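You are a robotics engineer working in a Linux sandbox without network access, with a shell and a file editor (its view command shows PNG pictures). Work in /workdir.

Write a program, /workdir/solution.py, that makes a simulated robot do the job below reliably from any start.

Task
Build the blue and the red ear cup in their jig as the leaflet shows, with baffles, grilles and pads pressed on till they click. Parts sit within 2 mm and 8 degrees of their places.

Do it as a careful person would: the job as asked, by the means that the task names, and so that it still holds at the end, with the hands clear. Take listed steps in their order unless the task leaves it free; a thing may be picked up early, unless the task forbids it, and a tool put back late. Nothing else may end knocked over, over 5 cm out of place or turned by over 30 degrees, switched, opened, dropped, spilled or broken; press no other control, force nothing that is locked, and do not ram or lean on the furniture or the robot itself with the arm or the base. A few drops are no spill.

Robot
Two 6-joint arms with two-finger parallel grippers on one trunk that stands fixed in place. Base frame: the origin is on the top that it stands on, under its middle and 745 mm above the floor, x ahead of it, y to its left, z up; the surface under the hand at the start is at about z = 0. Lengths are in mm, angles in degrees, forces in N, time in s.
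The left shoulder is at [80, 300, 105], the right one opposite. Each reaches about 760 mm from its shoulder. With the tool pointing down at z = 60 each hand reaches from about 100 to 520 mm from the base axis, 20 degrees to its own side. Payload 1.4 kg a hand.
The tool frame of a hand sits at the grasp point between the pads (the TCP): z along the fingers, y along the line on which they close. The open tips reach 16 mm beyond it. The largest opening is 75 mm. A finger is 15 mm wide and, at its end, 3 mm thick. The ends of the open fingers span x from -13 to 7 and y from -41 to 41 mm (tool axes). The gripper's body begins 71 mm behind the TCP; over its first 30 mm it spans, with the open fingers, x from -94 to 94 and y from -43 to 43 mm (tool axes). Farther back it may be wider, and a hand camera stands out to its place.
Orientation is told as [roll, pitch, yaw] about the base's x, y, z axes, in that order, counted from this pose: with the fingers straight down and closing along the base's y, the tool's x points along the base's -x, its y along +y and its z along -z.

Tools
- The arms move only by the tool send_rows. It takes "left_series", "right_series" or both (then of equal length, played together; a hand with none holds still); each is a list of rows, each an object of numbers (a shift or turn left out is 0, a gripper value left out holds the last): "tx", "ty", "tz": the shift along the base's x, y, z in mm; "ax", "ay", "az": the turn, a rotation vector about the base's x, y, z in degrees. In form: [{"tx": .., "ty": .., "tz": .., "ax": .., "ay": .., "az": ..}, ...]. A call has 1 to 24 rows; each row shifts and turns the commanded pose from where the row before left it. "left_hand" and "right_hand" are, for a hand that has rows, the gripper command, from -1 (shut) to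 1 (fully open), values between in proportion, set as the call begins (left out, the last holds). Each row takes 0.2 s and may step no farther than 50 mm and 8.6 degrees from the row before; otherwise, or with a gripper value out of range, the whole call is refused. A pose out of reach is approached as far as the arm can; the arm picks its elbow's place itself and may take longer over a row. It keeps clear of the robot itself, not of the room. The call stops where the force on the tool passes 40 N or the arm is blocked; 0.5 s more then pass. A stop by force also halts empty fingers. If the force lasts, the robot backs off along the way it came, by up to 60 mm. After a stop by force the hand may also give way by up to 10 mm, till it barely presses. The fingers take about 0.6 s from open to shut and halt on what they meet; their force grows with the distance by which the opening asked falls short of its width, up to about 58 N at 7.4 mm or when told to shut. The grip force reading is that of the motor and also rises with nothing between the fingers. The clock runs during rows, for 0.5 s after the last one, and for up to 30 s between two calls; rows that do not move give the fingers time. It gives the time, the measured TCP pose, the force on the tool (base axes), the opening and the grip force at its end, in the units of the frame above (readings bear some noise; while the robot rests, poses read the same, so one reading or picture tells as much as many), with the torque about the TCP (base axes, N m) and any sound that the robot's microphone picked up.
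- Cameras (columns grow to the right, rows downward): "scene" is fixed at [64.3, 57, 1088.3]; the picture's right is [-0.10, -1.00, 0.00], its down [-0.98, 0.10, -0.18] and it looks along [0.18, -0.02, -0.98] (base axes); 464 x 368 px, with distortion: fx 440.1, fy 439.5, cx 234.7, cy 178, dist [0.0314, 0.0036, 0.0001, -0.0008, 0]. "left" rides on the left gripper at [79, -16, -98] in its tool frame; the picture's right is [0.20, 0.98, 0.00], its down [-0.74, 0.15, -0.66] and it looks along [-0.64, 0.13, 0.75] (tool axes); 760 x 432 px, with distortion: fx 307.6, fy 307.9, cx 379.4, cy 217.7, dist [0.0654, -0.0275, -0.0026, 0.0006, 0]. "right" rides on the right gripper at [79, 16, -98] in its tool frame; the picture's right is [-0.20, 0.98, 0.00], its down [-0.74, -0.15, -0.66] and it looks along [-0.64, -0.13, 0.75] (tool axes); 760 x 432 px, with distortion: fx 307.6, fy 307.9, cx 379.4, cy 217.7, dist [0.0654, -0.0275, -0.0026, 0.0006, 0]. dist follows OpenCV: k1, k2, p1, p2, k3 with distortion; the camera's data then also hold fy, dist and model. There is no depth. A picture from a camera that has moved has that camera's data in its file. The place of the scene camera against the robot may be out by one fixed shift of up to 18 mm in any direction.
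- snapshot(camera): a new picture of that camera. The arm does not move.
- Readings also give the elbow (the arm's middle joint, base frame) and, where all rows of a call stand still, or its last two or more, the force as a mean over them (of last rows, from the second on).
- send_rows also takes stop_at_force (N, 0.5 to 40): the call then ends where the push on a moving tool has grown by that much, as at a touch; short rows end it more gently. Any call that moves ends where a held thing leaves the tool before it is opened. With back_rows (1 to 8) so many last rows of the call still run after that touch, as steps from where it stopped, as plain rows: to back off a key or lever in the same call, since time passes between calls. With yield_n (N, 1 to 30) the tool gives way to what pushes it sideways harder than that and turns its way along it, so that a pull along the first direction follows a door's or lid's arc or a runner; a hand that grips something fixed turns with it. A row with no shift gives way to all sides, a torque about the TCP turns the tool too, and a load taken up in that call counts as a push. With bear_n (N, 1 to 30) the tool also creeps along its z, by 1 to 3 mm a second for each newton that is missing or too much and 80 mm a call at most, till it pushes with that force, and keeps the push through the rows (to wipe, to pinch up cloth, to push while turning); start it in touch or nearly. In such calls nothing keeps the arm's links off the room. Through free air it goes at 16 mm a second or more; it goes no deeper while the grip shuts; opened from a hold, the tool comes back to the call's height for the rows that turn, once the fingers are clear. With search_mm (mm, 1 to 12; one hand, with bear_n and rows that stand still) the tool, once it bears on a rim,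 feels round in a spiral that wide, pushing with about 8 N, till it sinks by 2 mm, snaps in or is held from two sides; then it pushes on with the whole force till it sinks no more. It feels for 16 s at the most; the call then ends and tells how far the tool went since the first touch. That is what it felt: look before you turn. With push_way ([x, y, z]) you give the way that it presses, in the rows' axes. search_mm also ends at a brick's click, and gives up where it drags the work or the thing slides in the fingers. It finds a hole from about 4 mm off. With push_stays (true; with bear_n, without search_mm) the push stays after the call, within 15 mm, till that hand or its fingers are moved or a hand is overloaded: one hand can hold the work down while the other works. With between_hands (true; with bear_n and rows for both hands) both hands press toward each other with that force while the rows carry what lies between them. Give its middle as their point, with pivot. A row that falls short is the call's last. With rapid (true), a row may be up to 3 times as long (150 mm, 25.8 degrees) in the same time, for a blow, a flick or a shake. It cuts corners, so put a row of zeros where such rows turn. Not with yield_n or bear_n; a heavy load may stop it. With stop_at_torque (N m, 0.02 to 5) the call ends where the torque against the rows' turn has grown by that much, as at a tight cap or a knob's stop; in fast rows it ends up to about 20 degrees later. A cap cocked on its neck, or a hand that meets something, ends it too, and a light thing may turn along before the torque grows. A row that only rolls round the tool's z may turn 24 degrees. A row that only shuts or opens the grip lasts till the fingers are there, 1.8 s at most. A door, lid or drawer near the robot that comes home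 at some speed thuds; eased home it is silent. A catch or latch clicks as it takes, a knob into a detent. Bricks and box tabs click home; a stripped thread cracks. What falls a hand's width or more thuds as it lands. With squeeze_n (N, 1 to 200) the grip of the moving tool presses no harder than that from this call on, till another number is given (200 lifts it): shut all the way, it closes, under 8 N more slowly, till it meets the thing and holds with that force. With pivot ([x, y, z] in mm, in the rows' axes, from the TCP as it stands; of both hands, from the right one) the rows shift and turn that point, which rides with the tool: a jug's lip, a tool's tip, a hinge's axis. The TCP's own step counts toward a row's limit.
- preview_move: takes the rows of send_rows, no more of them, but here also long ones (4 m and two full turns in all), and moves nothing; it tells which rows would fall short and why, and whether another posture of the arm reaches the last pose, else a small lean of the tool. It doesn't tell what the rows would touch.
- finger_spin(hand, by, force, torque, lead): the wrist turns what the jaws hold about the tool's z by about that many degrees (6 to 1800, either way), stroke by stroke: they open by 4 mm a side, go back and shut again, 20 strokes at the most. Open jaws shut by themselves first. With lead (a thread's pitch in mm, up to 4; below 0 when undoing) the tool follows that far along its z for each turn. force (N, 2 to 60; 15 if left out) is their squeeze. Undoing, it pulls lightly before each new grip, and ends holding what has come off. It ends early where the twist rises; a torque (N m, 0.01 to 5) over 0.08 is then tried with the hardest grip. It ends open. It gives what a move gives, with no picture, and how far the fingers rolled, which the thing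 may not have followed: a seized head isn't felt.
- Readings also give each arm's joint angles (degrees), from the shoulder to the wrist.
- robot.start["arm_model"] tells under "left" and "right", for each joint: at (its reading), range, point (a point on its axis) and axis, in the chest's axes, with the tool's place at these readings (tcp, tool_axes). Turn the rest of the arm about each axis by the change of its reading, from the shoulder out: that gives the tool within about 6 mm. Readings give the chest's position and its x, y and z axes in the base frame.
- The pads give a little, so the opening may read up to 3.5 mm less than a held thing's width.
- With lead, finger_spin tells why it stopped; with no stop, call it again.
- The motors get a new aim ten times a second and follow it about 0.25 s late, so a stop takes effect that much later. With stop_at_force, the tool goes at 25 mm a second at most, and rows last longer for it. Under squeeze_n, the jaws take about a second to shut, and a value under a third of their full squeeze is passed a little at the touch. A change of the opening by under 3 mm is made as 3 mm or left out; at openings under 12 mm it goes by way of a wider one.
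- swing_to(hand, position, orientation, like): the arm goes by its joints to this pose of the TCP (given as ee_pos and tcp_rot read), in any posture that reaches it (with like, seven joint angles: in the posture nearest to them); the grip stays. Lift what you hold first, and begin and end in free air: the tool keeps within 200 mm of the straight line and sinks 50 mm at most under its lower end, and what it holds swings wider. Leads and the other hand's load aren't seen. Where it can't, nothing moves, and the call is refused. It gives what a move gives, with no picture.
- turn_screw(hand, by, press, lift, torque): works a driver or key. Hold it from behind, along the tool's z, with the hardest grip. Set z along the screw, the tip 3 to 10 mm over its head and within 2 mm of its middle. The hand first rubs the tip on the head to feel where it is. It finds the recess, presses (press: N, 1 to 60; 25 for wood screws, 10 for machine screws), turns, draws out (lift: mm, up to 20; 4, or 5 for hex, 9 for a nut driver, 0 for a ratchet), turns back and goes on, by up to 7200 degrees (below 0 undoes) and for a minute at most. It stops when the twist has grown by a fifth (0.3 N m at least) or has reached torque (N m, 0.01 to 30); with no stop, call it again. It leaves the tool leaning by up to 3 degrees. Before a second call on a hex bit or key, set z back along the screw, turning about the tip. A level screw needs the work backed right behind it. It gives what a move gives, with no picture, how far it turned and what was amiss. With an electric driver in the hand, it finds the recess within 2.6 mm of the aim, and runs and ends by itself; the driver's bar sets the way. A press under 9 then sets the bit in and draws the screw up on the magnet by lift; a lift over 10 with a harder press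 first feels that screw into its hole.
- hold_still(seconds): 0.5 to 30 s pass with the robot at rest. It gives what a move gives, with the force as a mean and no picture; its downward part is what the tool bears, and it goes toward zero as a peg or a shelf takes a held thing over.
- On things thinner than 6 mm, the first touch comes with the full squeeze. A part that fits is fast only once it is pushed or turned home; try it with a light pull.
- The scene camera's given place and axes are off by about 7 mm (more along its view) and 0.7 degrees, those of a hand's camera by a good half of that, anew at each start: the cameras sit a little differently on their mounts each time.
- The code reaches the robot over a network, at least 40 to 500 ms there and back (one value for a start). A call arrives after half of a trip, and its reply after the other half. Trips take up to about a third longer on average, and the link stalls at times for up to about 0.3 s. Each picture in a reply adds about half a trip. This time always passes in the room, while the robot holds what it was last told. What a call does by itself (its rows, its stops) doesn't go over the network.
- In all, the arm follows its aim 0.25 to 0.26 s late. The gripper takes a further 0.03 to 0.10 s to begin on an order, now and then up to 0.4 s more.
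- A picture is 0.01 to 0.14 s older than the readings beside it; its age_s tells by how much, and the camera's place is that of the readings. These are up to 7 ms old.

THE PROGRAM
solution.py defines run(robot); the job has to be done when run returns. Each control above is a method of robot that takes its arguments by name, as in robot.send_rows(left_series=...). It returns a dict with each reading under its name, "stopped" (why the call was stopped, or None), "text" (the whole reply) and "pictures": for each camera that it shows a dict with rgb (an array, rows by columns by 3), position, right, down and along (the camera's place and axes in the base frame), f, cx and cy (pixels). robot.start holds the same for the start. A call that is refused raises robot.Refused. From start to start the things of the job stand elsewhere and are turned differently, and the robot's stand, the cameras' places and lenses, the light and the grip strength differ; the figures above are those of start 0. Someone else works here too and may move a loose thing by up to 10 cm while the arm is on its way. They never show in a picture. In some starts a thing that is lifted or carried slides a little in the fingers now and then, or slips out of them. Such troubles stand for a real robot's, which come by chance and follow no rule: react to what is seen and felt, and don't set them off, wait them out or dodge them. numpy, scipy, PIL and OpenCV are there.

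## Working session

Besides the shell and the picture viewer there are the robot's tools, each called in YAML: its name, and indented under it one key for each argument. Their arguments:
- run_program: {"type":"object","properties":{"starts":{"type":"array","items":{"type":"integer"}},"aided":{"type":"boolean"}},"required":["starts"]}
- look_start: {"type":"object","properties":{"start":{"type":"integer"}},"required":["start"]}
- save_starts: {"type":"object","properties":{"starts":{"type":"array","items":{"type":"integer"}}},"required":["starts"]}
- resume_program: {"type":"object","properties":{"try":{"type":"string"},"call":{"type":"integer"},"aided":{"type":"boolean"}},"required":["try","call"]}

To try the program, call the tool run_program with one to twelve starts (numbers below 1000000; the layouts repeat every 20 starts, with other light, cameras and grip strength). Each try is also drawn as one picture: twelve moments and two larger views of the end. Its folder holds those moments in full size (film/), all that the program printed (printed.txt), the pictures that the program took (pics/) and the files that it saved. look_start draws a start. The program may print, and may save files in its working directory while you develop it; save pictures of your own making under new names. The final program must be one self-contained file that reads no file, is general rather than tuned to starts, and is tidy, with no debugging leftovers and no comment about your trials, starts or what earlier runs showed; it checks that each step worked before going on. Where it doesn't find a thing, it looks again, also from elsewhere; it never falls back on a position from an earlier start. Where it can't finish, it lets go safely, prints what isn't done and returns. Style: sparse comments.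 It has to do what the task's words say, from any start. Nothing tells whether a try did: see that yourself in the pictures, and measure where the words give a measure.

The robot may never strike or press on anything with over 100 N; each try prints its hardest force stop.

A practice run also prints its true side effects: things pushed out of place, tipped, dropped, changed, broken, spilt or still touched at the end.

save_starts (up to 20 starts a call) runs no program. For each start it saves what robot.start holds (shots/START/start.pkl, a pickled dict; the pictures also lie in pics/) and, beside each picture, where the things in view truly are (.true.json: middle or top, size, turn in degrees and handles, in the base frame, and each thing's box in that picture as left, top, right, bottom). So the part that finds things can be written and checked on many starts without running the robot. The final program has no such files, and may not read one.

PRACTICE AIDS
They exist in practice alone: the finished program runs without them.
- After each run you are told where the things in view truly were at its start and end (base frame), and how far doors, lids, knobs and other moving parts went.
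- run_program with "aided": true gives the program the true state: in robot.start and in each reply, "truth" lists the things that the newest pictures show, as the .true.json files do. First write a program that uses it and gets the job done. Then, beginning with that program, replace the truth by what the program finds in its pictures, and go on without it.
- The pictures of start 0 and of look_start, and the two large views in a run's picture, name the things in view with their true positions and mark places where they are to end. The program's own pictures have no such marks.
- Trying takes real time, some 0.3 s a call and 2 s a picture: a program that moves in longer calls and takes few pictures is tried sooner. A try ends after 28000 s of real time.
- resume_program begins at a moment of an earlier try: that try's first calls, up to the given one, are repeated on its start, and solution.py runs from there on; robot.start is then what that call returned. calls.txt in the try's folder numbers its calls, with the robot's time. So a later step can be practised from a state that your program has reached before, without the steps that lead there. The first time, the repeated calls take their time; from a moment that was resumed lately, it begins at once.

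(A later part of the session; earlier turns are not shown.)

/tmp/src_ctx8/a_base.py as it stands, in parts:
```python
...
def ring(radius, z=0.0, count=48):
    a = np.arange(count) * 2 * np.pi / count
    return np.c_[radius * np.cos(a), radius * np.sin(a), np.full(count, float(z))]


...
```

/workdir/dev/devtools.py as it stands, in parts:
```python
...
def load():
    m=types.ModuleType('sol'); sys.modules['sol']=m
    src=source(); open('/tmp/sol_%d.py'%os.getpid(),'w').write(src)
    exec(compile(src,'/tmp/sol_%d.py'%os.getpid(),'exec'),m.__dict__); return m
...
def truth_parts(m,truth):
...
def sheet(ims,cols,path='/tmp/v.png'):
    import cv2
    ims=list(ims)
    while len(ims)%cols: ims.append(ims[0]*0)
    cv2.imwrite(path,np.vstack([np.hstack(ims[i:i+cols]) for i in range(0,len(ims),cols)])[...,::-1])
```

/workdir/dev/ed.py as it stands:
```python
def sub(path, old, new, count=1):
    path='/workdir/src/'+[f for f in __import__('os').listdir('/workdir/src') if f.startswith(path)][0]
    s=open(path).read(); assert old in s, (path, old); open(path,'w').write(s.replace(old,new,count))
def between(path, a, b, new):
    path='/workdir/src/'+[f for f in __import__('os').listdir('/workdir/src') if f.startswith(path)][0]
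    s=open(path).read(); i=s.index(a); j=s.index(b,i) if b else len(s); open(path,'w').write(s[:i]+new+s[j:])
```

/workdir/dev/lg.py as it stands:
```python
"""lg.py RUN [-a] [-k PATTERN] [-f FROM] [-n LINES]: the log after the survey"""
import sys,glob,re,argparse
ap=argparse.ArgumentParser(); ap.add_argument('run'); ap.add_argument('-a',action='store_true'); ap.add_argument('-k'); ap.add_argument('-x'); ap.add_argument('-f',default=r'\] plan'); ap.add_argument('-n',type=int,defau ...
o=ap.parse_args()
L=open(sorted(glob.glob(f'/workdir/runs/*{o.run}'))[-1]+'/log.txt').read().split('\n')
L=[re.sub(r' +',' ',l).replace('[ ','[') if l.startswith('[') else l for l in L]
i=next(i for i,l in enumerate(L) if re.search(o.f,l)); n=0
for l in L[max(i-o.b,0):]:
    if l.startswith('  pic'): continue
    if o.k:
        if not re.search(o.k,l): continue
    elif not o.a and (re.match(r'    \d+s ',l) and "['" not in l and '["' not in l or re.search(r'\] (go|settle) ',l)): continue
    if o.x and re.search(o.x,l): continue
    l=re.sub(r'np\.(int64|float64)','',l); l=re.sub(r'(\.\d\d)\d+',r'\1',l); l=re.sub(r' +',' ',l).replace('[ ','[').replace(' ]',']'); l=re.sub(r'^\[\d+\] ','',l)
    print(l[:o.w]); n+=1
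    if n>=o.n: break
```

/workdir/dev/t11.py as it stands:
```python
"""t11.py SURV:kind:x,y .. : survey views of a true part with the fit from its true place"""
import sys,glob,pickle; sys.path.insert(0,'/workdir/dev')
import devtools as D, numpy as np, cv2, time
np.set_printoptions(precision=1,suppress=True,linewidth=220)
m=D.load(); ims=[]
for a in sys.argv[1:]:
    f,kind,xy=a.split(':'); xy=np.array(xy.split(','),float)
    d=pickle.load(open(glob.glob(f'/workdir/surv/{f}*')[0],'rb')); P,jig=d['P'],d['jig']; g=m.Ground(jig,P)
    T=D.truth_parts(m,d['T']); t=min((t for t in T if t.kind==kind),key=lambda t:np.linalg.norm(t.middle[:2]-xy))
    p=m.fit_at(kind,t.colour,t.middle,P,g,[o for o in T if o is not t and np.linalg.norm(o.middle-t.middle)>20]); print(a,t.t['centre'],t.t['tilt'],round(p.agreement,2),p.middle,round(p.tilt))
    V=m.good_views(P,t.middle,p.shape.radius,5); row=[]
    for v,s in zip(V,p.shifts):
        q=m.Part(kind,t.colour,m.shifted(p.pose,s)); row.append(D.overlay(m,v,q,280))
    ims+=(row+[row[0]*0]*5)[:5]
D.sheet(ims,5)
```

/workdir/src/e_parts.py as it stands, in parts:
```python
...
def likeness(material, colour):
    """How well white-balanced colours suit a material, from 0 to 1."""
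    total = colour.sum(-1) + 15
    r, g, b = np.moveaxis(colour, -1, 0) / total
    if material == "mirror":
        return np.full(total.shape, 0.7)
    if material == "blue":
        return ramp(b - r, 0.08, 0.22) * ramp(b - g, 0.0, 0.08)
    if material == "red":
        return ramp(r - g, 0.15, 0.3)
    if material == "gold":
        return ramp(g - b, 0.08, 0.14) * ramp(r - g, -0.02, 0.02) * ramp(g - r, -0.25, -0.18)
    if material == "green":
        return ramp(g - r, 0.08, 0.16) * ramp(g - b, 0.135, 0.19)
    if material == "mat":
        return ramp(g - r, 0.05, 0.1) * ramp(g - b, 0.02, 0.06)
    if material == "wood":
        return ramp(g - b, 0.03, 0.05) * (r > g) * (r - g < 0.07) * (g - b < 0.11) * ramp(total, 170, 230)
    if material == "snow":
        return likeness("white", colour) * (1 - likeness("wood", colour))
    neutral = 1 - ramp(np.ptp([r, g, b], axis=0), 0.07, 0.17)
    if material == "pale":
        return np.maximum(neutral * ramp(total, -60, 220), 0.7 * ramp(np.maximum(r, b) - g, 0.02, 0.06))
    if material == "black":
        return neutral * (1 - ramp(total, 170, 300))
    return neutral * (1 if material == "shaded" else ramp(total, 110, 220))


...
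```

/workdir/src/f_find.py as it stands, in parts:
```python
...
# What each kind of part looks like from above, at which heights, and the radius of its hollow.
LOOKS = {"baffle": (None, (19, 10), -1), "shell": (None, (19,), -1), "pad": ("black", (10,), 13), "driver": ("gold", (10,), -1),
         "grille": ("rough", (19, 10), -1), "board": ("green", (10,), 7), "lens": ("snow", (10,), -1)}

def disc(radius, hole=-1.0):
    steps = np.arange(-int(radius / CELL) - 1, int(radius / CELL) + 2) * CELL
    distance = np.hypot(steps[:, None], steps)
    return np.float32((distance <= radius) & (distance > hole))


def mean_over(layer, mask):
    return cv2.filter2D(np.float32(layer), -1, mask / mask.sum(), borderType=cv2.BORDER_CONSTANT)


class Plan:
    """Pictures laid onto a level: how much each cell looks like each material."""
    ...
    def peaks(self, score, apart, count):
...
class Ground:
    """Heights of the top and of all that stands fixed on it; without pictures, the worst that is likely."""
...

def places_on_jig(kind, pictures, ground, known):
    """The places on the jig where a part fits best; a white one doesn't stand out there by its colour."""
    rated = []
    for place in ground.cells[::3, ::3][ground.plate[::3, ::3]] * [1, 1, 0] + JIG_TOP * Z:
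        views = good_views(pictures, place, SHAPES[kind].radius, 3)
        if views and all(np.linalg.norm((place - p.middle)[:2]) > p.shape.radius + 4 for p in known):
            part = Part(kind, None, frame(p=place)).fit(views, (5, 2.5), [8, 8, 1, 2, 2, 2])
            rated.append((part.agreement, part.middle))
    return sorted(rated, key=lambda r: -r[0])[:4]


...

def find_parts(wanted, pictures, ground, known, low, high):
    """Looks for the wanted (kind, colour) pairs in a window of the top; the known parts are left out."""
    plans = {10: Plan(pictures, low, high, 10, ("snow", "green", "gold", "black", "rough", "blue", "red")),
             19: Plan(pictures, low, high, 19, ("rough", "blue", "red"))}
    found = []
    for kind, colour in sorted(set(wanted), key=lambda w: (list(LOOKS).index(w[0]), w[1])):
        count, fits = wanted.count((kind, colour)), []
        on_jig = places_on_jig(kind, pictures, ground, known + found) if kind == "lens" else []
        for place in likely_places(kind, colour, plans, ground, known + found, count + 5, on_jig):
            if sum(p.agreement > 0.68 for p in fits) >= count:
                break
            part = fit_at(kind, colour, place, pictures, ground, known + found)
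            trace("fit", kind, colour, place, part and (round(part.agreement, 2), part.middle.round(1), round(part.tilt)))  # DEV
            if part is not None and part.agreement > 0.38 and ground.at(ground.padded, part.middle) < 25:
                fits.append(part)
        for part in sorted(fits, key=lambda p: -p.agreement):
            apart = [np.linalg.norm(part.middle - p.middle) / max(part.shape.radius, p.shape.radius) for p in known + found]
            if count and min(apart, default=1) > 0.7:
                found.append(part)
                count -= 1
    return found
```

```bash
cd /workdir; sleep 20; python dev/t7.py 16 17 -v | grep -E "lens|start|driver"; python - <<'EOF'
import pickle
for f in ('16_028_start56','17_029_start57'):
    import sys; sys.path.insert(0,'dev'); import devtools as D; m=D.load()
    d=pickle.load(open(f'surv/{f}.pkl','rb'))
    for t in d['T']:
        if t['name'] in D.KIND: print(f,t['name'],t['centre'],t['tilt'])
EOF
```

```text
    fit driver None [452.   18.9  10. ] (np.float64(0.61), array([450.3,  18.4,   6. ]), 1)
    fit driver None [546.  218.9  10. ] (np.float64(0.79), array([543.7, 219.4,   7.2]), 1)
    fit driver None [ 630.  -613.1   10. ] (np.float64(0.16), array([ 633.6, -616.5,    7.8]), 20)
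    fit driver None [558.  240.9  10. ] (np.float64(0.1), array([555.2, 234. ,   7.9]), 22)
    fit driver None [474.    6.9  10. ] (np.float64(0.05), array([474.5,   3.3,   9. ]), 43)
    fit driver None [568.  206.9  10. ] (np.float64(0.07), array([569.9, 205.7,  10.4]), 35)
    fit driver None [440.   -3.1  10. ] (np.float64(0.11), array([437.3,  -0.2,  16.7]), 39)
    fit lens None [388.   -3.1  10. ] (np.float64(0.79), array([388.7,  -2.8,   6.4]), 2)
    fit lens None [418.  -51.1  10. ] (np.float64(0.82), array([419. , -50.9,   6.5]), 1)
16_028_start56 26s 13 weakest 0.61 driver false 0.39 baffle
    fit driver None [368.  108.4  10. ] (np.float64(0.63), array([366.2, 107.6,   6. ]), 1)
    fit driver None [ 72.  166.4  10. ] (np.float64(0.51), array([ 73.6, 165.9,   6.5]), 4)
    fit driver None [ 656.  -295.6   10. ] (np.float64(0.11), array([ 652.5, -294.2,   10. ]), 34)
    fit driver None [380.   86.4  10. ] (np.float64(0.07), array([380.6,  86.3,  20.1]), 43)
    fit driver None [ 84.  188.4  10. ] (np.float64(0.18), array([ 83. , 188.4,  10.1]), 39)
    fit driver None [346.   96.4  10. ] (np.float64(0.11), array([349.8, 100.2,  12.7]), 31)
    fit driver None [390.  120.4  10. ] (np.float64(0.06), array([390.2, 119.6,   9.8]), 32)
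    fit lens None [ 424.  -323.6   10. ] (np.float64(0.73), array([ 423.5, -323.5,    7.2]), 2)
    fit lens None [248.  300.4  10. ] (np.float64(0.71), array([248.2, 300.8,  12. ]), 0)
17_029_start57 27s 13 weakest 0.51 driver false 0.33 baffle
16_028_start56 cup shell [153.0, 186.0, 12.0] 0
16_028_start56 lamp lens [388.0, -3.0, 5.0] 0
16_028_start56 round lamp board [216.0, 315.0, 7.0] 0
16_028_start56 speaker driver [545.0, 218.0, 6.0] 0
16_028_start56 cup shell [152.0, -101.0, 12.0] 0
16_028_start56 lamp lens [418.0, -52.0, 5.0] 0
16_028_start56 round lamp board [430.0, -110.0, 7.0] 0
16_028_start56 speaker driver [450.0, 17.0, 6.0] 0
16_028_start56 baffle ring [398.0, 310.0, 18.0] 0
16_028_start56 speaker grille [363.0, 207.0, 10.0] 0
16_028_start56 ear pad [200.0, 91.0, 8.0] 0
16_028_start56 baffle ring [399.0, -380.0, 18.0] 0
16_028_start56 speaker grille [314.0, -287.0, 10.0] 0
16_028_start56 ear pad [390.0, -232.0, 14.0] 0
17_029_start57 cup shell [236.0, -58.0, 19.0] 3
17_029_start57 lamp lens [247.0, 301.0, 11.0] 0
17_029_start57 speaker driver [73.0, 166.0, 6.0] 0
17_029_start57 cup shell [360.0, 20.0, 12.0] 0
17_029_start57 lamp lens [424.0, -324.0, 5.0] 0
17_029_start57 round lamp board [216.0, 80.0, 15.0] 20
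17_029_start57 speaker driver [366.0, 108.0, 6.0] 0
17_029_start57 baffle ring [349.0, 411.0, 18.0] 0
17_029_start57 speaker grille [267.0, 415.0, 16.0] 0
17_029_start57 ear pad [323.0, 326.0, 14.0] 0
17_029_start57 baffle ring [348.0, -279.0, 18.0] 0
17_029_start57 speaker grille [291.0, -190.0, 10.0] 0
17_029_start57 ear pad [414.0, -192.0, 12.0] 7
17_029_start57 round lamp board [298.0, 512.0, 7.0] 0
```

```bash
cd /workdir; python dev/t7.py 16 17 -v | grep -vE "lens|driver"; tail -5 /tmp/bash_jobs.1000/143b8493a080/stdout;  tail -5 /tmp/bash_jobs.1000/143b8493a080/stderr
```

```text
    leaflet 0.954708 [518.  -61.1   6. ] [ 0.   0.  -1.5]
    fit baffle blue [398.  310.9  19. ] (np.float64(0.76), array([396.5, 310.2,  17.8]), 1)
    fit baffle red [ 152.  -101.1   19. ] (np.float64(0.39), array([ 152.1, -101.3,   18.8]), 8)
    fit baffle red [ 402.  -381.1   19. ] (np.float64(0.83), array([ 402.4, -380.6,   17. ]), 1)
    fit shell blue [152.  184.9  19. ] (np.float64(0.96), array([152.8, 184. ,  12.3]), 0)
    fit shell red [ 152.  -101.1   19. ] (np.float64(0.91), array([ 152.4, -101.8,   11.7]), 0)
    fit pad None [ 394.  -233.1   10. ] (np.float64(0.9), array([ 392.4, -232.5,   14.4]), 1)
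    fit pad None [200.   88.9  10. ] (np.float64(0.75), array([200. ,  89.8,   8.8]), 0)
    fit grille None [ 316.  -287.1   10. ] (np.float64(0.69), array([ 316.9, -287.2,    8.6]), 1)
    fit grille None [362.  206.9  10. ] (np.float64(0.69), array([362.5, 206.8,  10.5]), 1)
    fit board None [ 428.  -109.1   10. ] (np.float64(0.82), array([ 431.9, -108.9,    8.2]), 0)
    fit board None [334.  498.9  10. ] (np.float64(0.0), array([334.6, 499.5,   7.2]), 20)
    fit board None [566.  376.9  10. ] (np.float64(0.04), array([568.4, 377.6,   7.4]), 16)
    fit board None [394.  528.9  10. ] (np.float64(0.0), array([394.8, 530.3,   7.4]), 0)
    fit board None [510.  384.9  10. ] (np.float64(0.0), array([511.6, 385.1,   7.9]), 20)
    fit board None [ 600.  -391.1   10. ] (np.float64(0.04), array([ 599.6, -398.1,    7. ]), 17)
    fit board None [502.  462.9  10. ] (np.float64(0.0), array([501.6, 464.2,   6.9]), 1)
    leaflet 0.9373423 [440.  130.4   6. ] [ 0.   0.  -7.5]
    fit baffle blue [350.  410.4  19. ] (np.float64(0.76), array([349.9, 410.7,  18. ]), 1)
    fit baffle red [360.   20.4  19. ] (np.float64(0.33), array([361.9,  17. ,  11.8]), 29)
    fit baffle red [ 350.  -279.6   19. ] (np.float64(0.8), array([ 348.6, -278.9,   18.3]), 1)
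    fit shell blue [236.  -59.6  19. ] (np.float64(0.83), array([236.2, -58.6,  19.3]), 3)
    fit shell red [360.   20.4  19. ] (np.float64(0.91), array([360.1,  19.5,  13.1]), 1)
    fit pad None [ 416.  -193.6   10. ] (np.float64(0.76), array([ 414.8, -192.3,   13.1]), 8)
    fit pad None [326.  326.4  10. ] (np.float64(0.92), array([324.6, 326.2,  14. ]), 0)
    fit grille None [ 292.  -189.6   10. ] (np.float64(0.69), array([ 291. , -189.4,   10.4]), 0)
    fit grille None [270.  416.4  10. ] (np.float64(0.64), array([268. , 415.2,  15.6]), 1)
    fit grille None [218.   86.4  10. ] (np.float64(0.18), array([220.1,  89.7,  11.6]), 11)
    fit grille None [ 278.  -213.6   10. ] (np.float64(0.18), array([ 280.2, -215.9,   16.3]), 18)
    fit grille None [ 270.  -285.6   10. ] (np.float64(0.26), array([ 272.7, -284.6,   18.6]), 14)
    fit grille None [240.  302.4  10. ] (np.float64(0.14), array([238.7, 306.3,  13.4]), 19)
    fit grille None [ 664.  -153.6   19. ] (np.float64(0.11), array([ 666.2, -150.7,   11.1]), 14)
    fit grille None [ 430.  -317.6   10. ] (np.float64(0.18), array([ 431.5, -311.1,   10.8]), 23)
    fit board None [298.  510.4  10. ] (np.float64(0.88), array([299.3, 511.5,   8.6]), 0)
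    fit board None [292.  598.4  10. ] (np.float64(0.0), array([290.3, 597.5,   6.4]), 20)
    fit board None [348.  628.4  10. ] (np.float64(0.0), array([347.8, 630. ,   7.2]), 19)
    fit board None [306.  574.4  10. ] (np.float64(0.0), array([305.8, 574.6,   7. ]), 0)
    fit board None [228.  548.4  10. ] (np.float64(0.0), array([230.9, 547.5,   6.7]), 20)
    fit board None [134.  594.4  10. ] (np.float64(0.0), array([134.8, 595.7,   7.2]), 20)
    fit board None [464.  480.4  10. ] (np.float64(0.0), array([463.9, 481.1,   7.6]), 1)
15_028_start55 27s 14 weakest 0.52 driver false 0.42 baffle BAD driver 0.52 [289.2 -50.2  13.2] e[ 0.2 -3.2  3.2] t32/34
16_028_start56 26s 13 weakest 0.61 driver false 0.39 baffle
17_029_start57 27s 13 weakest 0.51 driver false 0.33 baffle
18_029_start58 29s 14 weakest 0.61 driver false 0.47 baffle
19_029_start59 33s 14 weakest 0.39 driver false 0.46 lens BAD driver 0.39 [ 153.3 -322.2   11.8] e[2.3 3.8 5.8] t14/0 BAD lens 0.46 [318.4 254.8  14.5] e[ 28.4 334.8   1.5] t174/0

real	10m6.470s
user	10m26.663s
sys	0m1.051s
```

```bash
cd /workdir; python dev/t11.py 16:board:216,315 17:board:216,80 19:lens:290,-80 19:driver:151,-326
```

```text
16:board:216,315 [216.0, 315.0, 7.0] 0 0.7 [214.5 314.1   8. ] 1
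17:board:216,80 [216.0, 80.0, 15.0] 20 0.61 [216.3  79.9  15.7] 22
19:lens:290,-80 [290.0, -80.0, 13.0] 0 0.73 [289.9 -79.7  13.9] 0
19:driver:151,-326 [151.0, -326.0, 6.0] 0 0.43 [ 150.4 -325.9    6.7] 9
```

View /tmp/v.png

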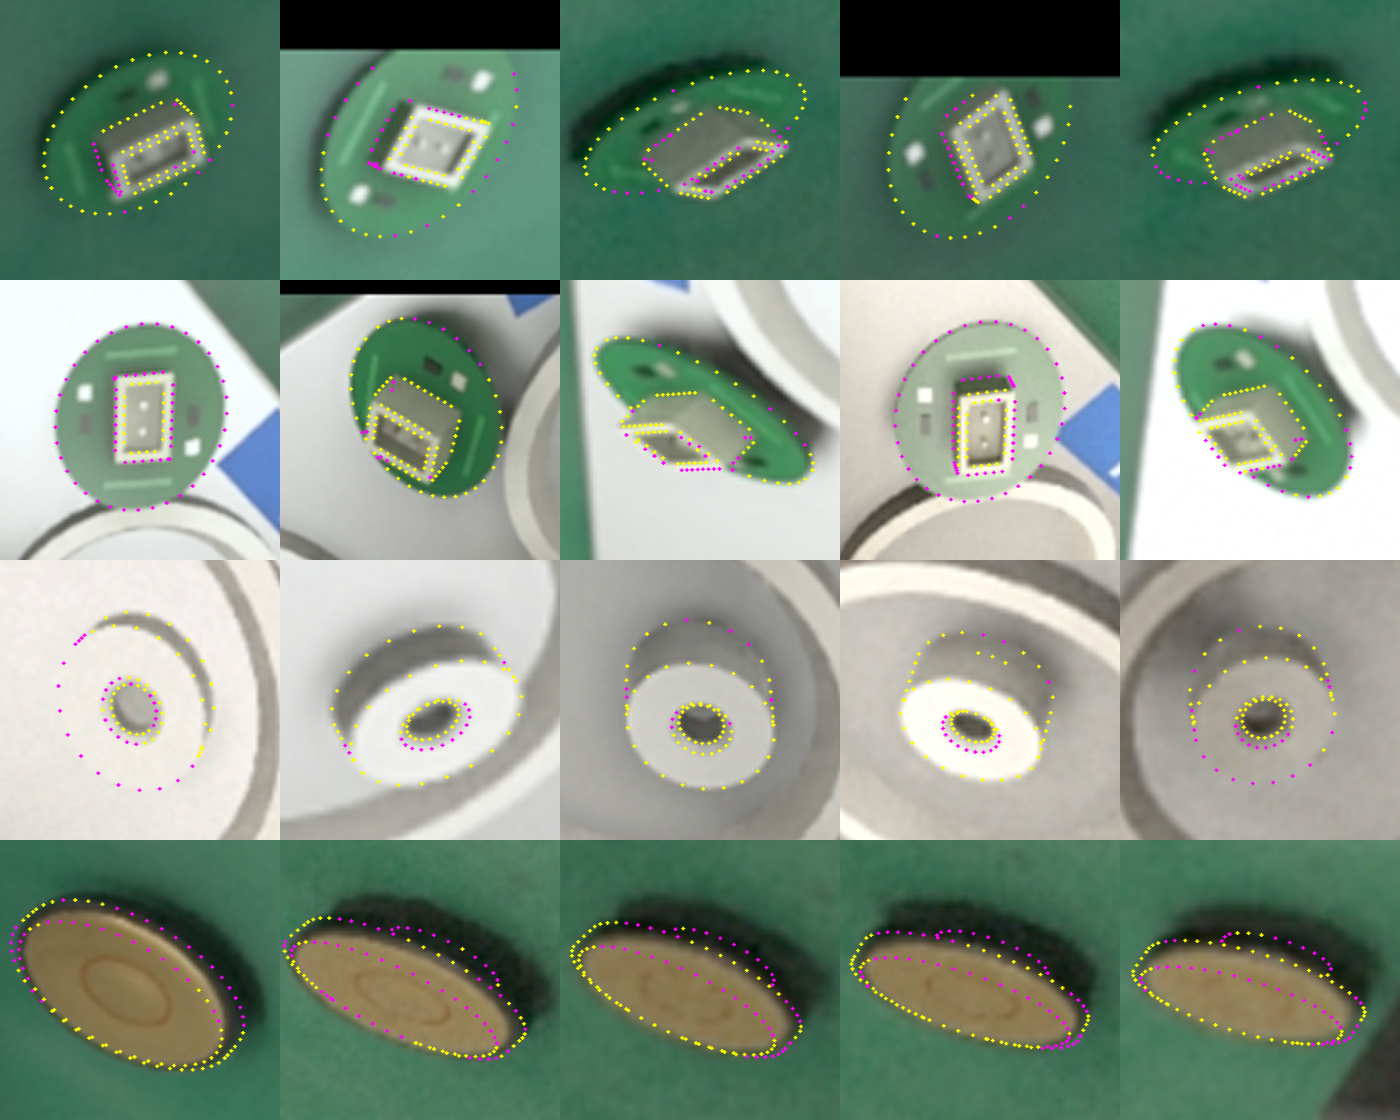

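```bash
cd /workdir; python dev/t7.py 19 -v | grep -E "lens|driver|start|board" & 
cat > dev/t13.py <<'EOF'
"""rank of the true boards among the peaks of several scores"""
import sys,glob,pickle; sys.path.insert(0,'/workdir/dev')
import devtools as D, numpy as np, cv2, time
np.set_printoptions(precision=2,suppress=True,linewidth=220)
m=D.load()
for path in sorted(glob.glob('/workdir/surv/*')):
    d=pickle.load(open(path,'rb')); P,jig=d['P'],d['jig']; g=m.Ground(jig,P)
    T=D.truth_parts(m,d['T']); plan=m.Plan(P,(50,jig[1,3]-600),(720,jig[1,3]+600),10,('snow','green','mat','shaded'))
    free=(g.at(g.padded,plan.cells)<25)
    for t in T:
        if t.kind not in('lens','board'): free&=np.linalg.norm((plan.cells-t.middle)[...,:2],axis=-1)>t.shape.radius+1
    L=[t for t in T if t.kind=='board']; out=[]
    G=plan.mean['green']*free; M=plan.mean['mat']*free; mo=m.mean_over; dc=m.disc
    for score in (mo(G,dc(15,7))-.6*mo(G,dc(29,20)), mo(plan.mean['shaded']*free,dc(5))*mo(M,dc(15,9)), mo((1-M)*free*(plan.weight>.05),dc(5))*mo(M,dc(14,9))**2,):
        pk=plan.peaks(score*free,20,30); r=[]
        for t in L:
            i=[i for i,(s,p) in enumerate(pk) if np.linalg.norm((p-t.middle)[:2])<7]
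            r.append('%2d(%.2f)'%(i[0],pk[i[0]][0]) if i else '--      ')
        f=[s for s,p in pk if min(np.linalg.norm((p-t.middle)[:2]) for t in L)>12]
        out.append(' '.join(r)+' f'+str(np.array(f[:4])))
    print(path.split('/')[-1][:2],' | '.join(out),flush=True)
EOF
python dev/t13.py; wait
```

```text
00  1(0.67)  0(0.68) f[0.27 0.26 0.26 0.24] |  0(0.89)  1(0.72) f[0.68 0.57 0.57 0.57] |  0(0.83)  1(0.61) f[0.48 0.44 0.34 0.34]
00  1(0.69)  0(0.72) f[0.33 0.26 0.25 0.25] |  0(0.83)  1(0.74) f[0.69 0.59 0.58 0.57] |  0(0.73)  1(0.67) f[0.49 0.45 0.36 0.35]
01  1(0.48)  0(0.64) f[0.34 0.32 0.27 0.26] |  2(0.59)  0(0.94) f[0.68 0.58 0.58 0.58] |  1(0.50)  0(0.89) f[0.42 0.36 0.34 0.34]
02  0(0.67)  1(0.64) f[0.32 0.28 0.26 0.26] |  0(0.96)  1(0.92) f[0.7  0.7  0.59 0.58] |  0(0.92)  1(0.83) f[0.44 0.43 0.35 0.34]
03  0(0.47)  1(0.38) f[0.36 0.33 0.32 0.31] |  1(0.89)  0(0.92) f[0.72 0.71 0.59 0.57] |  1(0.82)  0(0.84) f[0.47 0.44 0.35 0.34]
05  0(0.64)  3(0.40) f[0.41 0.4  0.38 0.37] |  0(0.90)  7(0.54) f[0.82 0.77 0.59 0.58] |  0(0.81)  3(0.39) f[0.6  0.5  0.36 0.35]
06  0(0.58)  1(0.37) f[0.31 0.22 0.21 0.21] |  0(0.90)  3(0.57) f[0.77 0.57 0.57 0.57] |  0(0.82)  2(0.43) f[0.52 0.35 0.35 0.33]
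06  0(0.60)  2(0.36) f[0.37 0.28 0.28 0.27] |  0(0.89)  5(0.57) f[0.78 0.58 0.58 0.58] |  0(0.79)  2(0.43) f[0.51 0.34 0.34 0.34]
    fit driver None [144.  217.5  10. ] (np.float64(0.6), array([144.6, 218.5,   5.9]), 1)
    fit driver None [ 150.  -326.5   10. ] (np.float64(0.39), array([ 153.3, -322.2,   11.8]), 14)
    fit driver None [ 624.  -614.5   10. ] (np.float64(0.19), array([ 628.1, -619.2,   11.3]), 35)
    fit driver None [132.  239.5  10. ] (np.float64(0.1), array([128.2, 236.1,   9.4]), 38)
    fit driver None [160.  237.5  10. ] (np.float64(0.12), array([156.8, 232.2,   9.9]), 31)
    fit driver None [ 128.  -314.5   10. ] (np.float64(0.11), array([ 131.1, -317.2,   10.5]), 24)
    fit driver None [120.  209.5  10. ] (np.float64(0.11), array([118.2, 209.6,   9.4]), 32)
    fit board None [182.   61.5  10. ] (np.float64(0.69), array([181.1,  64.7,   7.8]), 0)
    fit board None [184.  -74.5  10. ] (np.float64(0.63), array([183.1, -74.3,   8. ]), 0)
    fit board None [338.  499.5  10. ] (np.float64(0.02), array([338.6, 504.3,   7.5]), 20)
    fit board None [568.  375.5  10. ] (np.float64(0.07), array([573.8, 373.9,   8. ]), 8)
    fit board None [396.  529.5  10. ] (np.float64(0.02), array([400.3, 530.5,   7.5]), 16)
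    fit board None [512.  383.5  10. ] (np.float64(0.01), array([513. , 382.3,   5.7]), 20)
    fit board None [ 592.  -392.5   10. ] (np.float64(0.04), array([ 594.9, -399.7,    5.3]), 17)
    fit lens None [ 446.  -124.5   10. ] (np.float64(0.83), array([ 447.8, -123.8,    5.9]), 1)
    fit lens None [ 324.  -392.5   10. ] (np.float64(0.21), array([ 325.6, -394.9,   12.6]), 59)
    fit lens None [ 312.  -384.5   10. ] (np.float64(0.25), array([ 307.4, -378.6,   20.3]), 93)
    fit lens None [320.  255.5  10. ] (np.float64(0.46), array([318.4, 254.8,  14.5]), 174)
    fit lens None [ 326.  -378.5   10. ] (np.float64(0.31), array([ 326. , -378.5,   15.5]), 143)
    fit lens None [ 310.  -398.5   10. ] (np.float64(0.24), array([ 309.2, -394. ,   15.7]), 128)
    fit lens None [  80.  -190.5   10. ] (np.float64(0.26), array([  79.7, -197.2,    7.9]), 47)
    fit lens None [285.8 -75.2  13.6] (np.float64(0.37), array([286.4, -76.1,  15. ]), 40)
19_029_start59 35s 14 weakest 0.39 driver false 0.46 lens BAD driver 0.39 [ 153.3 -322.2   11.8] e[2.3 3.8 5.8] t14/0 BAD lens 0.46 [318.4 254.8  14.5] e[ 28.4 334.8   1.5] t174/0
07  0(0.62)  5(0.33) f[0.4  0.36 0.34 0.33] |  0(0.89)  1(0.82) f[0.72 0.68 0.58 0.58] |  0(0.81)  1(0.68) f[0.45 0.41 0.34 0.34]
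08  0(0.63)  1(0.62) f[0.35 0.33 0.32 0.31] |  0(0.91)  1(0.88) f[0.7  0.58 0.56 0.52] |  0(0.84)  1(0.79) f[0.44 0.35 0.34 0.32]
09  0(0.64)  3(0.34) f[0.4  0.35 0.33 0.32] |  1(0.83)  0(0.86) f[0.74 0.7  0.58 0.57] |  0(0.68)  1(0.67) f[0.47 0.44 0.35 0.34]
10  0(0.57)  1(0.42) f[0.37 0.29 0.28 0.27] |  2(0.61)  0(0.88) f[0.73 0.58 0.58 0.55] |  1(0.50)  0(0.86) f[0.46 0.34 0.33 0.33]
11  0(0.52)  1(0.42) f[0.39 0.38 0.34 0.33] |  6(0.58)  0(0.95) f[0.76 0.67 0.6  0.59] |  2(0.47)  0(0.91) f[0.49 0.41 0.4  0.35]
12  1(0.63)  0(0.65) f[0.39 0.39 0.29 0.28] |  1(0.94)  0(0.94) f[0.74 0.7  0.58 0.58] |  1(0.88)  0(0.88) f[0.47 0.43 0.34 0.34]
13  1(0.44)  0(0.59) f[0.4  0.35 0.35 0.34] | 11(0.44)  0(0.93) f[0.72 0.58 0.58 0.58] |  9(0.32)  0(0.87) f[0.46 0.34 0.34 0.34]
14  1(0.61)  0(0.63) f[0.37 0.31 0.31 0.28] |  1(0.92)  0(0.93) f[0.77 0.58 0.58 0.57] |  0(0.87)  1(0.86) f[0.52 0.34 0.34 0.34]
15  0(0.60)  1(0.57) f[0.38 0.37 0.37 0.35] |  0(0.95)  1(0.86) f[0.74 0.62 0.58 0.57] |  0(0.87)  1(0.71) f[0.5  0.35 0.34 0.33]
15  0(0.65)  1(0.59) f[0.45 0.43 0.42 0.4 ] |  0(0.92)  1(0.87) f[0.78 0.67 0.59 0.57] |  0(0.89)  1(0.77) f[0.59 0.37 0.35 0.35]
16  7(0.28)  0(0.58) f[0.35 0.31 0.3  0.29] |  0(0.93)  1(0.91) f[0.73 0.71 0.58 0.57] |  0(0.83)  1(0.82) f[0.46 0.45 0.34 0.34]
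17 13(0.22)  0(0.71) f[0.4  0.32 0.31 0.31] | 10(0.51)  0(0.98) f[0.69 0.58 0.58 0.56] |  2(0.35)  0(0.95) f[0.42 0.34 0.33 0.33]
18  0(0.60)  1(0.53) f[0.36 0.29 0.29 0.28] |  0(0.94)  1(0.93) f[0.78 0.71 0.57 0.57] |  0(0.88)  1(0.84) f[0.54 0.42 0.34 0.33]
19  0(0.43)  1(0.38) f[0.37 0.31 0.31 0.29] |  0(0.90)  1(0.89) f[0.71 0.58 0.57 0.54] |  0(0.84)  1(0.81) f[0.46 0.35 0.34 0.33]
```

```bash
cd /workdir; cat > dev/t14.py <<'EOF'
import sys,glob,pickle; sys.path.insert(0,'/workdir/dev')
import devtools as D, numpy as np, cv2, time
np.set_printoptions(precision=1,suppress=True,linewidth=220)
m=D.load()
for a in sys.argv[1:]:
  for path in glob.glob(f'/workdir/surv/{a}*'):
    d=pickle.load(open(path,'rb')); P,jig=d['P'],d['jig']; g=m.Ground(jig,P)
    T=D.truth_parts(m,d['T']); t0=time.time()
    r=m.places_on_jig('lens',P,g,[t for t in T if t.kind!='lens'])
    print(path[-16:],'%.1fs'%(time.time()-t0),[t.middle for t in T if t.kind=='lens' and g.at(g.plate,t.middle)],*['%.2f %s'%x for x in r])
EOF
python dev/t14.py 00 06 08 10 19
```

```text
_029_start60.pkl 10.9s [array([306. , -36. ,  13.5])] 0.68 [306.3 -36.9  13.6] 0.34 [308.  -35.7  13.1] 0.30 [250.   65.3  13.2] 0.26 [335.7  65.8  13.2]
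0_011_start0.pkl 10.9s [array([306. , -36. ,  13.5])] 0.69 [306.  -36.5  13.6] 0.28 [303.8 -41.6  13.5] 0.26 [ 251.8 -131.8   13.1] 0.26 [267.3 -95.3  13.3]
_026_start46.pkl 10.3s [array([251. , -47. ,  13.5])] 0.68 [251.2 -45.3  13.8] 0.27 [316.1 -11.2  13.5] 0.27 [ 256.4 -138.    13.5] 0.26 [ 249.9 -179.7   13. ]
_012_start26.pkl 10.3s [array([251. , -47. ,  13.5])] 0.70 [251.2 -45.2  13.9] 0.35 [251.2 -43.4  12.7] 0.28 [304.2   0.3  13.4] 0.27 [334.9  13.8  13.3]
_026_start48.pkl 10.7s [array([271. ,  26. ,  13.5])] 0.61 [271.4  26.4  13.6] 0.36 [270.8  26.6  13.5] 0.29 [309.8 -15.5  13.5] 0.28 [334.7 -80.1  13.2]
_027_start50.pkl 10.1s [array([311. ,  26. ,  13.5])] 0.76 [310.7  25.7  13.6] 0.35 [315.8  36.6  13.5] 0.34 [316.8  25.   13.5] 0.34 [311.1  32.   13.2]
_029_start59.pkl 11.5s [array([290. , -80. ,  13.5])] 0.32 [285.8 -75.2  13.6] 0.30 [291.3 -76.2  12.7] 0.28 [290.4 -72.2  13.1] 0.27 [279.1 -76.   13.4]
```

```bash
cd /workdir; cat > dev/t14.py <<'EOF'
import sys,glob,pickle; sys.path.insert(0,'/workdir/dev')
import devtools as D, numpy as np, cv2, time
np.set_printoptions(precision=1,suppress=True,linewidth=220)
m=D.load()
old=m.likeness
m.likeness=lambda mat,c: np.log(c.sum(-1)+30) if mat=='light' else old(mat,c)
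ims=[]
for a in sys.argv[1:]:
  for path in glob.glob(f'/workdir/surv/{a}*'):
    d=pickle.load(open(path,'rb')); P,jig=d['P'],d['jig']; g=m.Ground(jig,P)
    T=D.truth_parts(m,d['T']); t0=time.time()
    L=[t.middle for t in T if t.kind=='lens' and g.at(g.plate,t.middle)]
    plan=m.Plan(P,jig[:2,3]-[70,120],jig[:2,3]+[70,120],17.5,('light',))
    V=plan.mean['light']; free=g.at(g.plate,plan.cells)
    for t in T:
        if t.kind!='lens': free&=np.linalg.norm((plan.cells-t.middle)[...,:2],axis=-1)>t.shape.radius+4
    V=cv2.GaussianBlur(V,(0,0),.5)
    score=np.min([np.roll(V,(i,j),(0,1)) for i,j,_ in np.rint(m.ring(3,0,8)).astype(int)],0)-V
    pk=plan.peaks(score*free*5,8,6)
    print(path[-16:],'%.1fs'%(time.time()-t0),L,*['%.2f %s'%(s/5,(p-L[0])[:2]) for s,p in pk])
    ims.append(cv2.resize(np.uint8(np.clip((V-5.3)*200,0,255))[::-1,::-1],None,fx=4,fy=4,interpolation=0)[:280,:480,None].repeat(3,2))
D.sheet(ims,3)
EOF
python dev/t14.py 00 06 08 10 19
```

```text
_029_start60.pkl 0.0s [array([306. , -36. ,  13.5])] 0.64 [ 1.  -1.8] 0.13 [-9.   0.2] 0.09 [-25.  -19.8] 0.09 [-37.  -31.8] 0.08 [ -3.  -17.8] 0.08 [-21.  -83.8]
0_011_start0.pkl 0.0s [array([306. , -36. ,  13.5])] 0.64 [ 0.8 -1.1] 0.14 [-23.2 -19.1] 0.11 [-21.2 -83.1] 0.10 [-51.2 102.9] 0.08 [-51.2  54.9] 0.08 [-9.2 -1.1]
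_026_start46.pkl 0.0s [array([251. , -47. ,  13.5])] 0.66 [-0.   1.4] 0.07 [ 22.  -96.6] 0.06 [22.   5.4] 0.06 [ 66.  -78.6] 0.05 [ 22.  -62.6] 0.05 [60.  49.4]
_012_start26.pkl 0.0s [array([251. , -47. ,  13.5])] 0.61 [0.4 1.6] 0.09 [  4.4 -96.4] 0.07 [ 50.4 -18.4] 0.06 [22.4  5.6] 0.06 [ 18.4 -68.4] 0.05 [ 4.4 13.6]
_026_start48.pkl 0.0s [array([271. ,  26. ,  13.5])] 0.58 [0.4 1.2] 0.13 [-1.6 -8.8] 0.12 [ 2.4 15.2] 0.12 [12.4 73.2] 0.10 [ 14.4 -30.8] 0.09 [-13.6  43.2]
_027_start50.pkl 0.0s [array([311. ,  26. ,  13.5])] 0.77 [0.1 0.7] 0.15 [-1.9 10.7] 0.15 [ 8.1 -9.3] 0.14 [-9.9 -1.3] 0.14 [ -27.9 -145.3] 0.09 [-41.9 -93.3]
_029_start59.pkl 0.0s [array([290. , -80. ,  13.5])] 0.67 [ 1.2 -0.5] 0.10 [ -6.8 -38.5] 0.09 [-22.8  11.5] 0.08 [-16.8  87.5] 0.08 [-34.8  89.5] 0.08 [ -0.8 -10.5]
```

View /tmp/v.png

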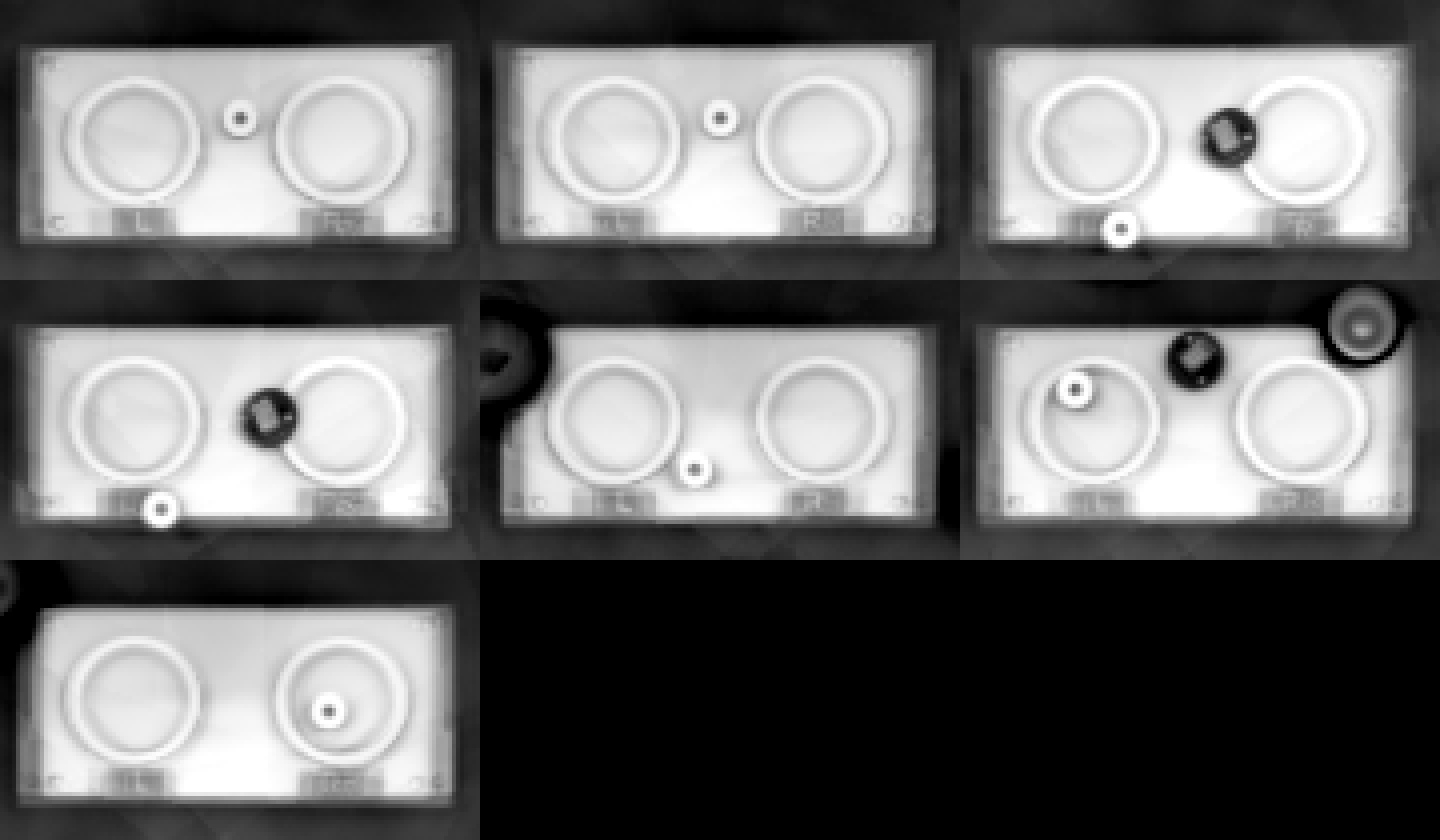

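```bash
cd /workdir; PYTHONPATH=dev python - <<'EOF'
from ed import *
sub('e','''    if material == "mirror":''','''    if material == "light":
        return np.log(total + 15)
    if material == "mirror":''')
between('f','def places_on_jig','def find_parts','''def look_alike(kind, colour, plan, free, on_plate):
    """How much each free cell looks like the middle of this kind of part."""
    radius, (material, _, hole) = SHAPES[kind].radius, LOOKS[kind]
    if kind == "lens" and plan.cells[0, 0, 2] > 15:
        # On the pale jig it stands out only by its dark hole and its bright top.
        light = cv2.GaussianBlur(plan.mean["light"], (0, 0), 0.5)
        round_hole = np.min([np.roll(light, step[:2], (0, 1)) for step in np.rint(ring(3, 0, 8)).astype(int)], 0)
        top = mean_over(light, disc(7)) - cv2.dilate(mean_over(light, disc(3)), np.uint8(disc(15, 12)))
        return free * on_plate * np.maximum(1.5 * (round_hole - light), 0.5 + top)
    if kind == "lens":
        free = free & ~on_plate
    layer = plan.mean[colour or material] * free
    score = mean_over(layer, disc(radius, hole)) - 0.6 * mean_over(layer, disc(radius + 14, radius + 5))
    if kind == "board":
        green = plan.mean["mat"] * free
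        score += mean_over((1 - green) * free * (plan.weight > 0.05), disc(5)) * mean_over(green, disc(14, 9)) ** 2
    return free * score


def likely_places(kind, colour, plans, ground, known, count):
    """The places that look most like this kind of part."""
    radius, rated, places = SHAPES[kind].radius, [], []
    for plan in (plans[z] for z in LOOKS[kind][1]):
        free = ground.at(ground.padded, plan.cells) < 25
        for part in known:
            free &= np.linalg.norm((plan.cells - part.middle)[..., :2], axis=-1) > part.shape.radius + 1
        rated += plan.peaks(look_alike(kind, colour, plan, free, ground.at(ground.plate, plan.cells)), radius + 5, count)
    for _, place in sorted(rated, key=lambda r: -r[0]):
        if all(np.linalg.norm((place - other)[:2]) > radius for other in places):
            places.append(place)
    return places


''')
sub('f','"lens": ("snow", (10,), -1)}','"lens": ("snow", (18, 10), -1)}')
sub('f','(None, (19, 10), -1), "shell": (None, (19,), -1)','(None, (18, 10), -1), "shell": (None, (18,), -1)')
sub('f','("rough", (19, 10), -1)','("rough", (18, 10), -1)')
sub('f','''10, ("snow", "green", "gold", "black", "rough", "blue", "red")),
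             19: Plan(pictures, low, high, 19, ("rough", "blue", "red"))}''','''10, ("snow", "green", "mat", "gold", "black", "rough", "blue", "red")),
             18: Plan(pictures, low, high, 18, ("light", "rough", "blue", "red"))}''')
sub('f','''        on_jig = places_on_jig(kind, pictures, ground, known + found) if kind == "lens" else []
''','')
sub('f','known + found, count + 5, on_jig)','known + found, count + 4)')
EOF
(python dev/t7.py 00 01 02 03 05 06 07 08 09 > /tmp/a.txt 2>&1 & python dev/t7.py 1 > /tmp/b.txt 2>&1 &) ; python dev/lg.py 029_start59 -k "TROUBLE|plan|found|gripped|regained|miss" -w 170 | head -70
```

```text
plan shell blue [356. 94. 18.] 0.5 ('left', (315), 4)
miss [0.1 0.6 -0.4 0.1 -0.2 -0.3]
gripped shell 56 55.2
plan aside lens [290. -80. 14.] ('left', (315), 9, array([350., 409., 1.]))
miss [-0.1 0.1 -0.5 -0.3 -0. 0.2]
gripped lens 18 16.8
plan shell red [439. 34. 13.] 2.5 ('right', (60), 17)
miss [0.2 0.4 -0.3 -0.3 -0.1 0.5]
gripped shell 56 54.7
plan lens blue [348. 410. 7.] 3.7 ('left', (315), 13)
miss [0.4 0.2 -0.1 -0.1 0.4 -0.]
gripped lens 18 16.6
plan lens red [448. -124. 6.] 4.0 ('right', (0), 17)
miss [0.4 0.2 0.6 0.2 -0.1 0.1]
gripped lens 18 16.1
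plan board blue [181. 65. 8.] 1.3 ('left', 270, 4)
miss [-0.1 0.1 -0.3 0.6 0.3 0.]
gripped board 13 22.1
TROUBLE the fingers caught on something by a board
plan board blue [182. 64. 8.] 1.5 ('right', 90, 4)
miss [-0.1 -0.1 -0.6 -0.4 0.7 0.1]
gripped board 13 12.0
plan board red [183. -74. 8.] 1.4 ('right', 0, 4)
miss [0.5 -0.2 -0.5 -0.5 0.2 0.4]
gripped board 9 8.2
plan baffle blue [400. 310. 18.] 1.7 ('left', (0), 4)
miss [-0.6 -0.2 0.2 -0.6 -0.1 -0.7]
gripped baffle 56 55.2
plan baffle red [398. -380. 17.] 1.7 ('right', (345), 4)
miss [-0.6 -0. -0.5 -0.1 -0.2 -0.2]
gripped baffle 56 54.7
plan driver blue [145. 218. 6.] 4.2 ('left', (30), 4)
regained left [0. 0. 0.] [-0.1 -0.01 0. 0.01 0. -0.]
TROUBLE the left arm was stopped (out of reach)
plan driver blue [147. 218. 6.] 7.7 ('left', (15), 0)
miss [0.1 0.6 -0.1 0.9 1.1 -0.2]
gripped driver 40 38.4
plan driver red [153. -322. 12.] inf None
plan aside driver [153. -322. 12.] None
TROUBLE a driver is not where it was
found driver None [150.6 -326. 4.1] 0 0.5
plan driver red [151. -326. 4.] 13.1 ('right', (270), -22)
plan aside driver [151. -326. 4.] ('right', (270), -22, array([198., -53., 1.]))
regained right [0. 0. 0.] [-0.1 -0.05 0.03 -0.01 -0.02 -0.19]
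TROUBLE the right arm was stopped (out of reach)
plan driver red [151. -326. 4.] 18.8 ('right', (330), -30)
plan aside driver [151. -326. 4.] ('right', (330), -30, array([198., -53., 1.]))
TROUBLE a driver is not where it was
 trace("TROUBLE", trouble) # DEV
```

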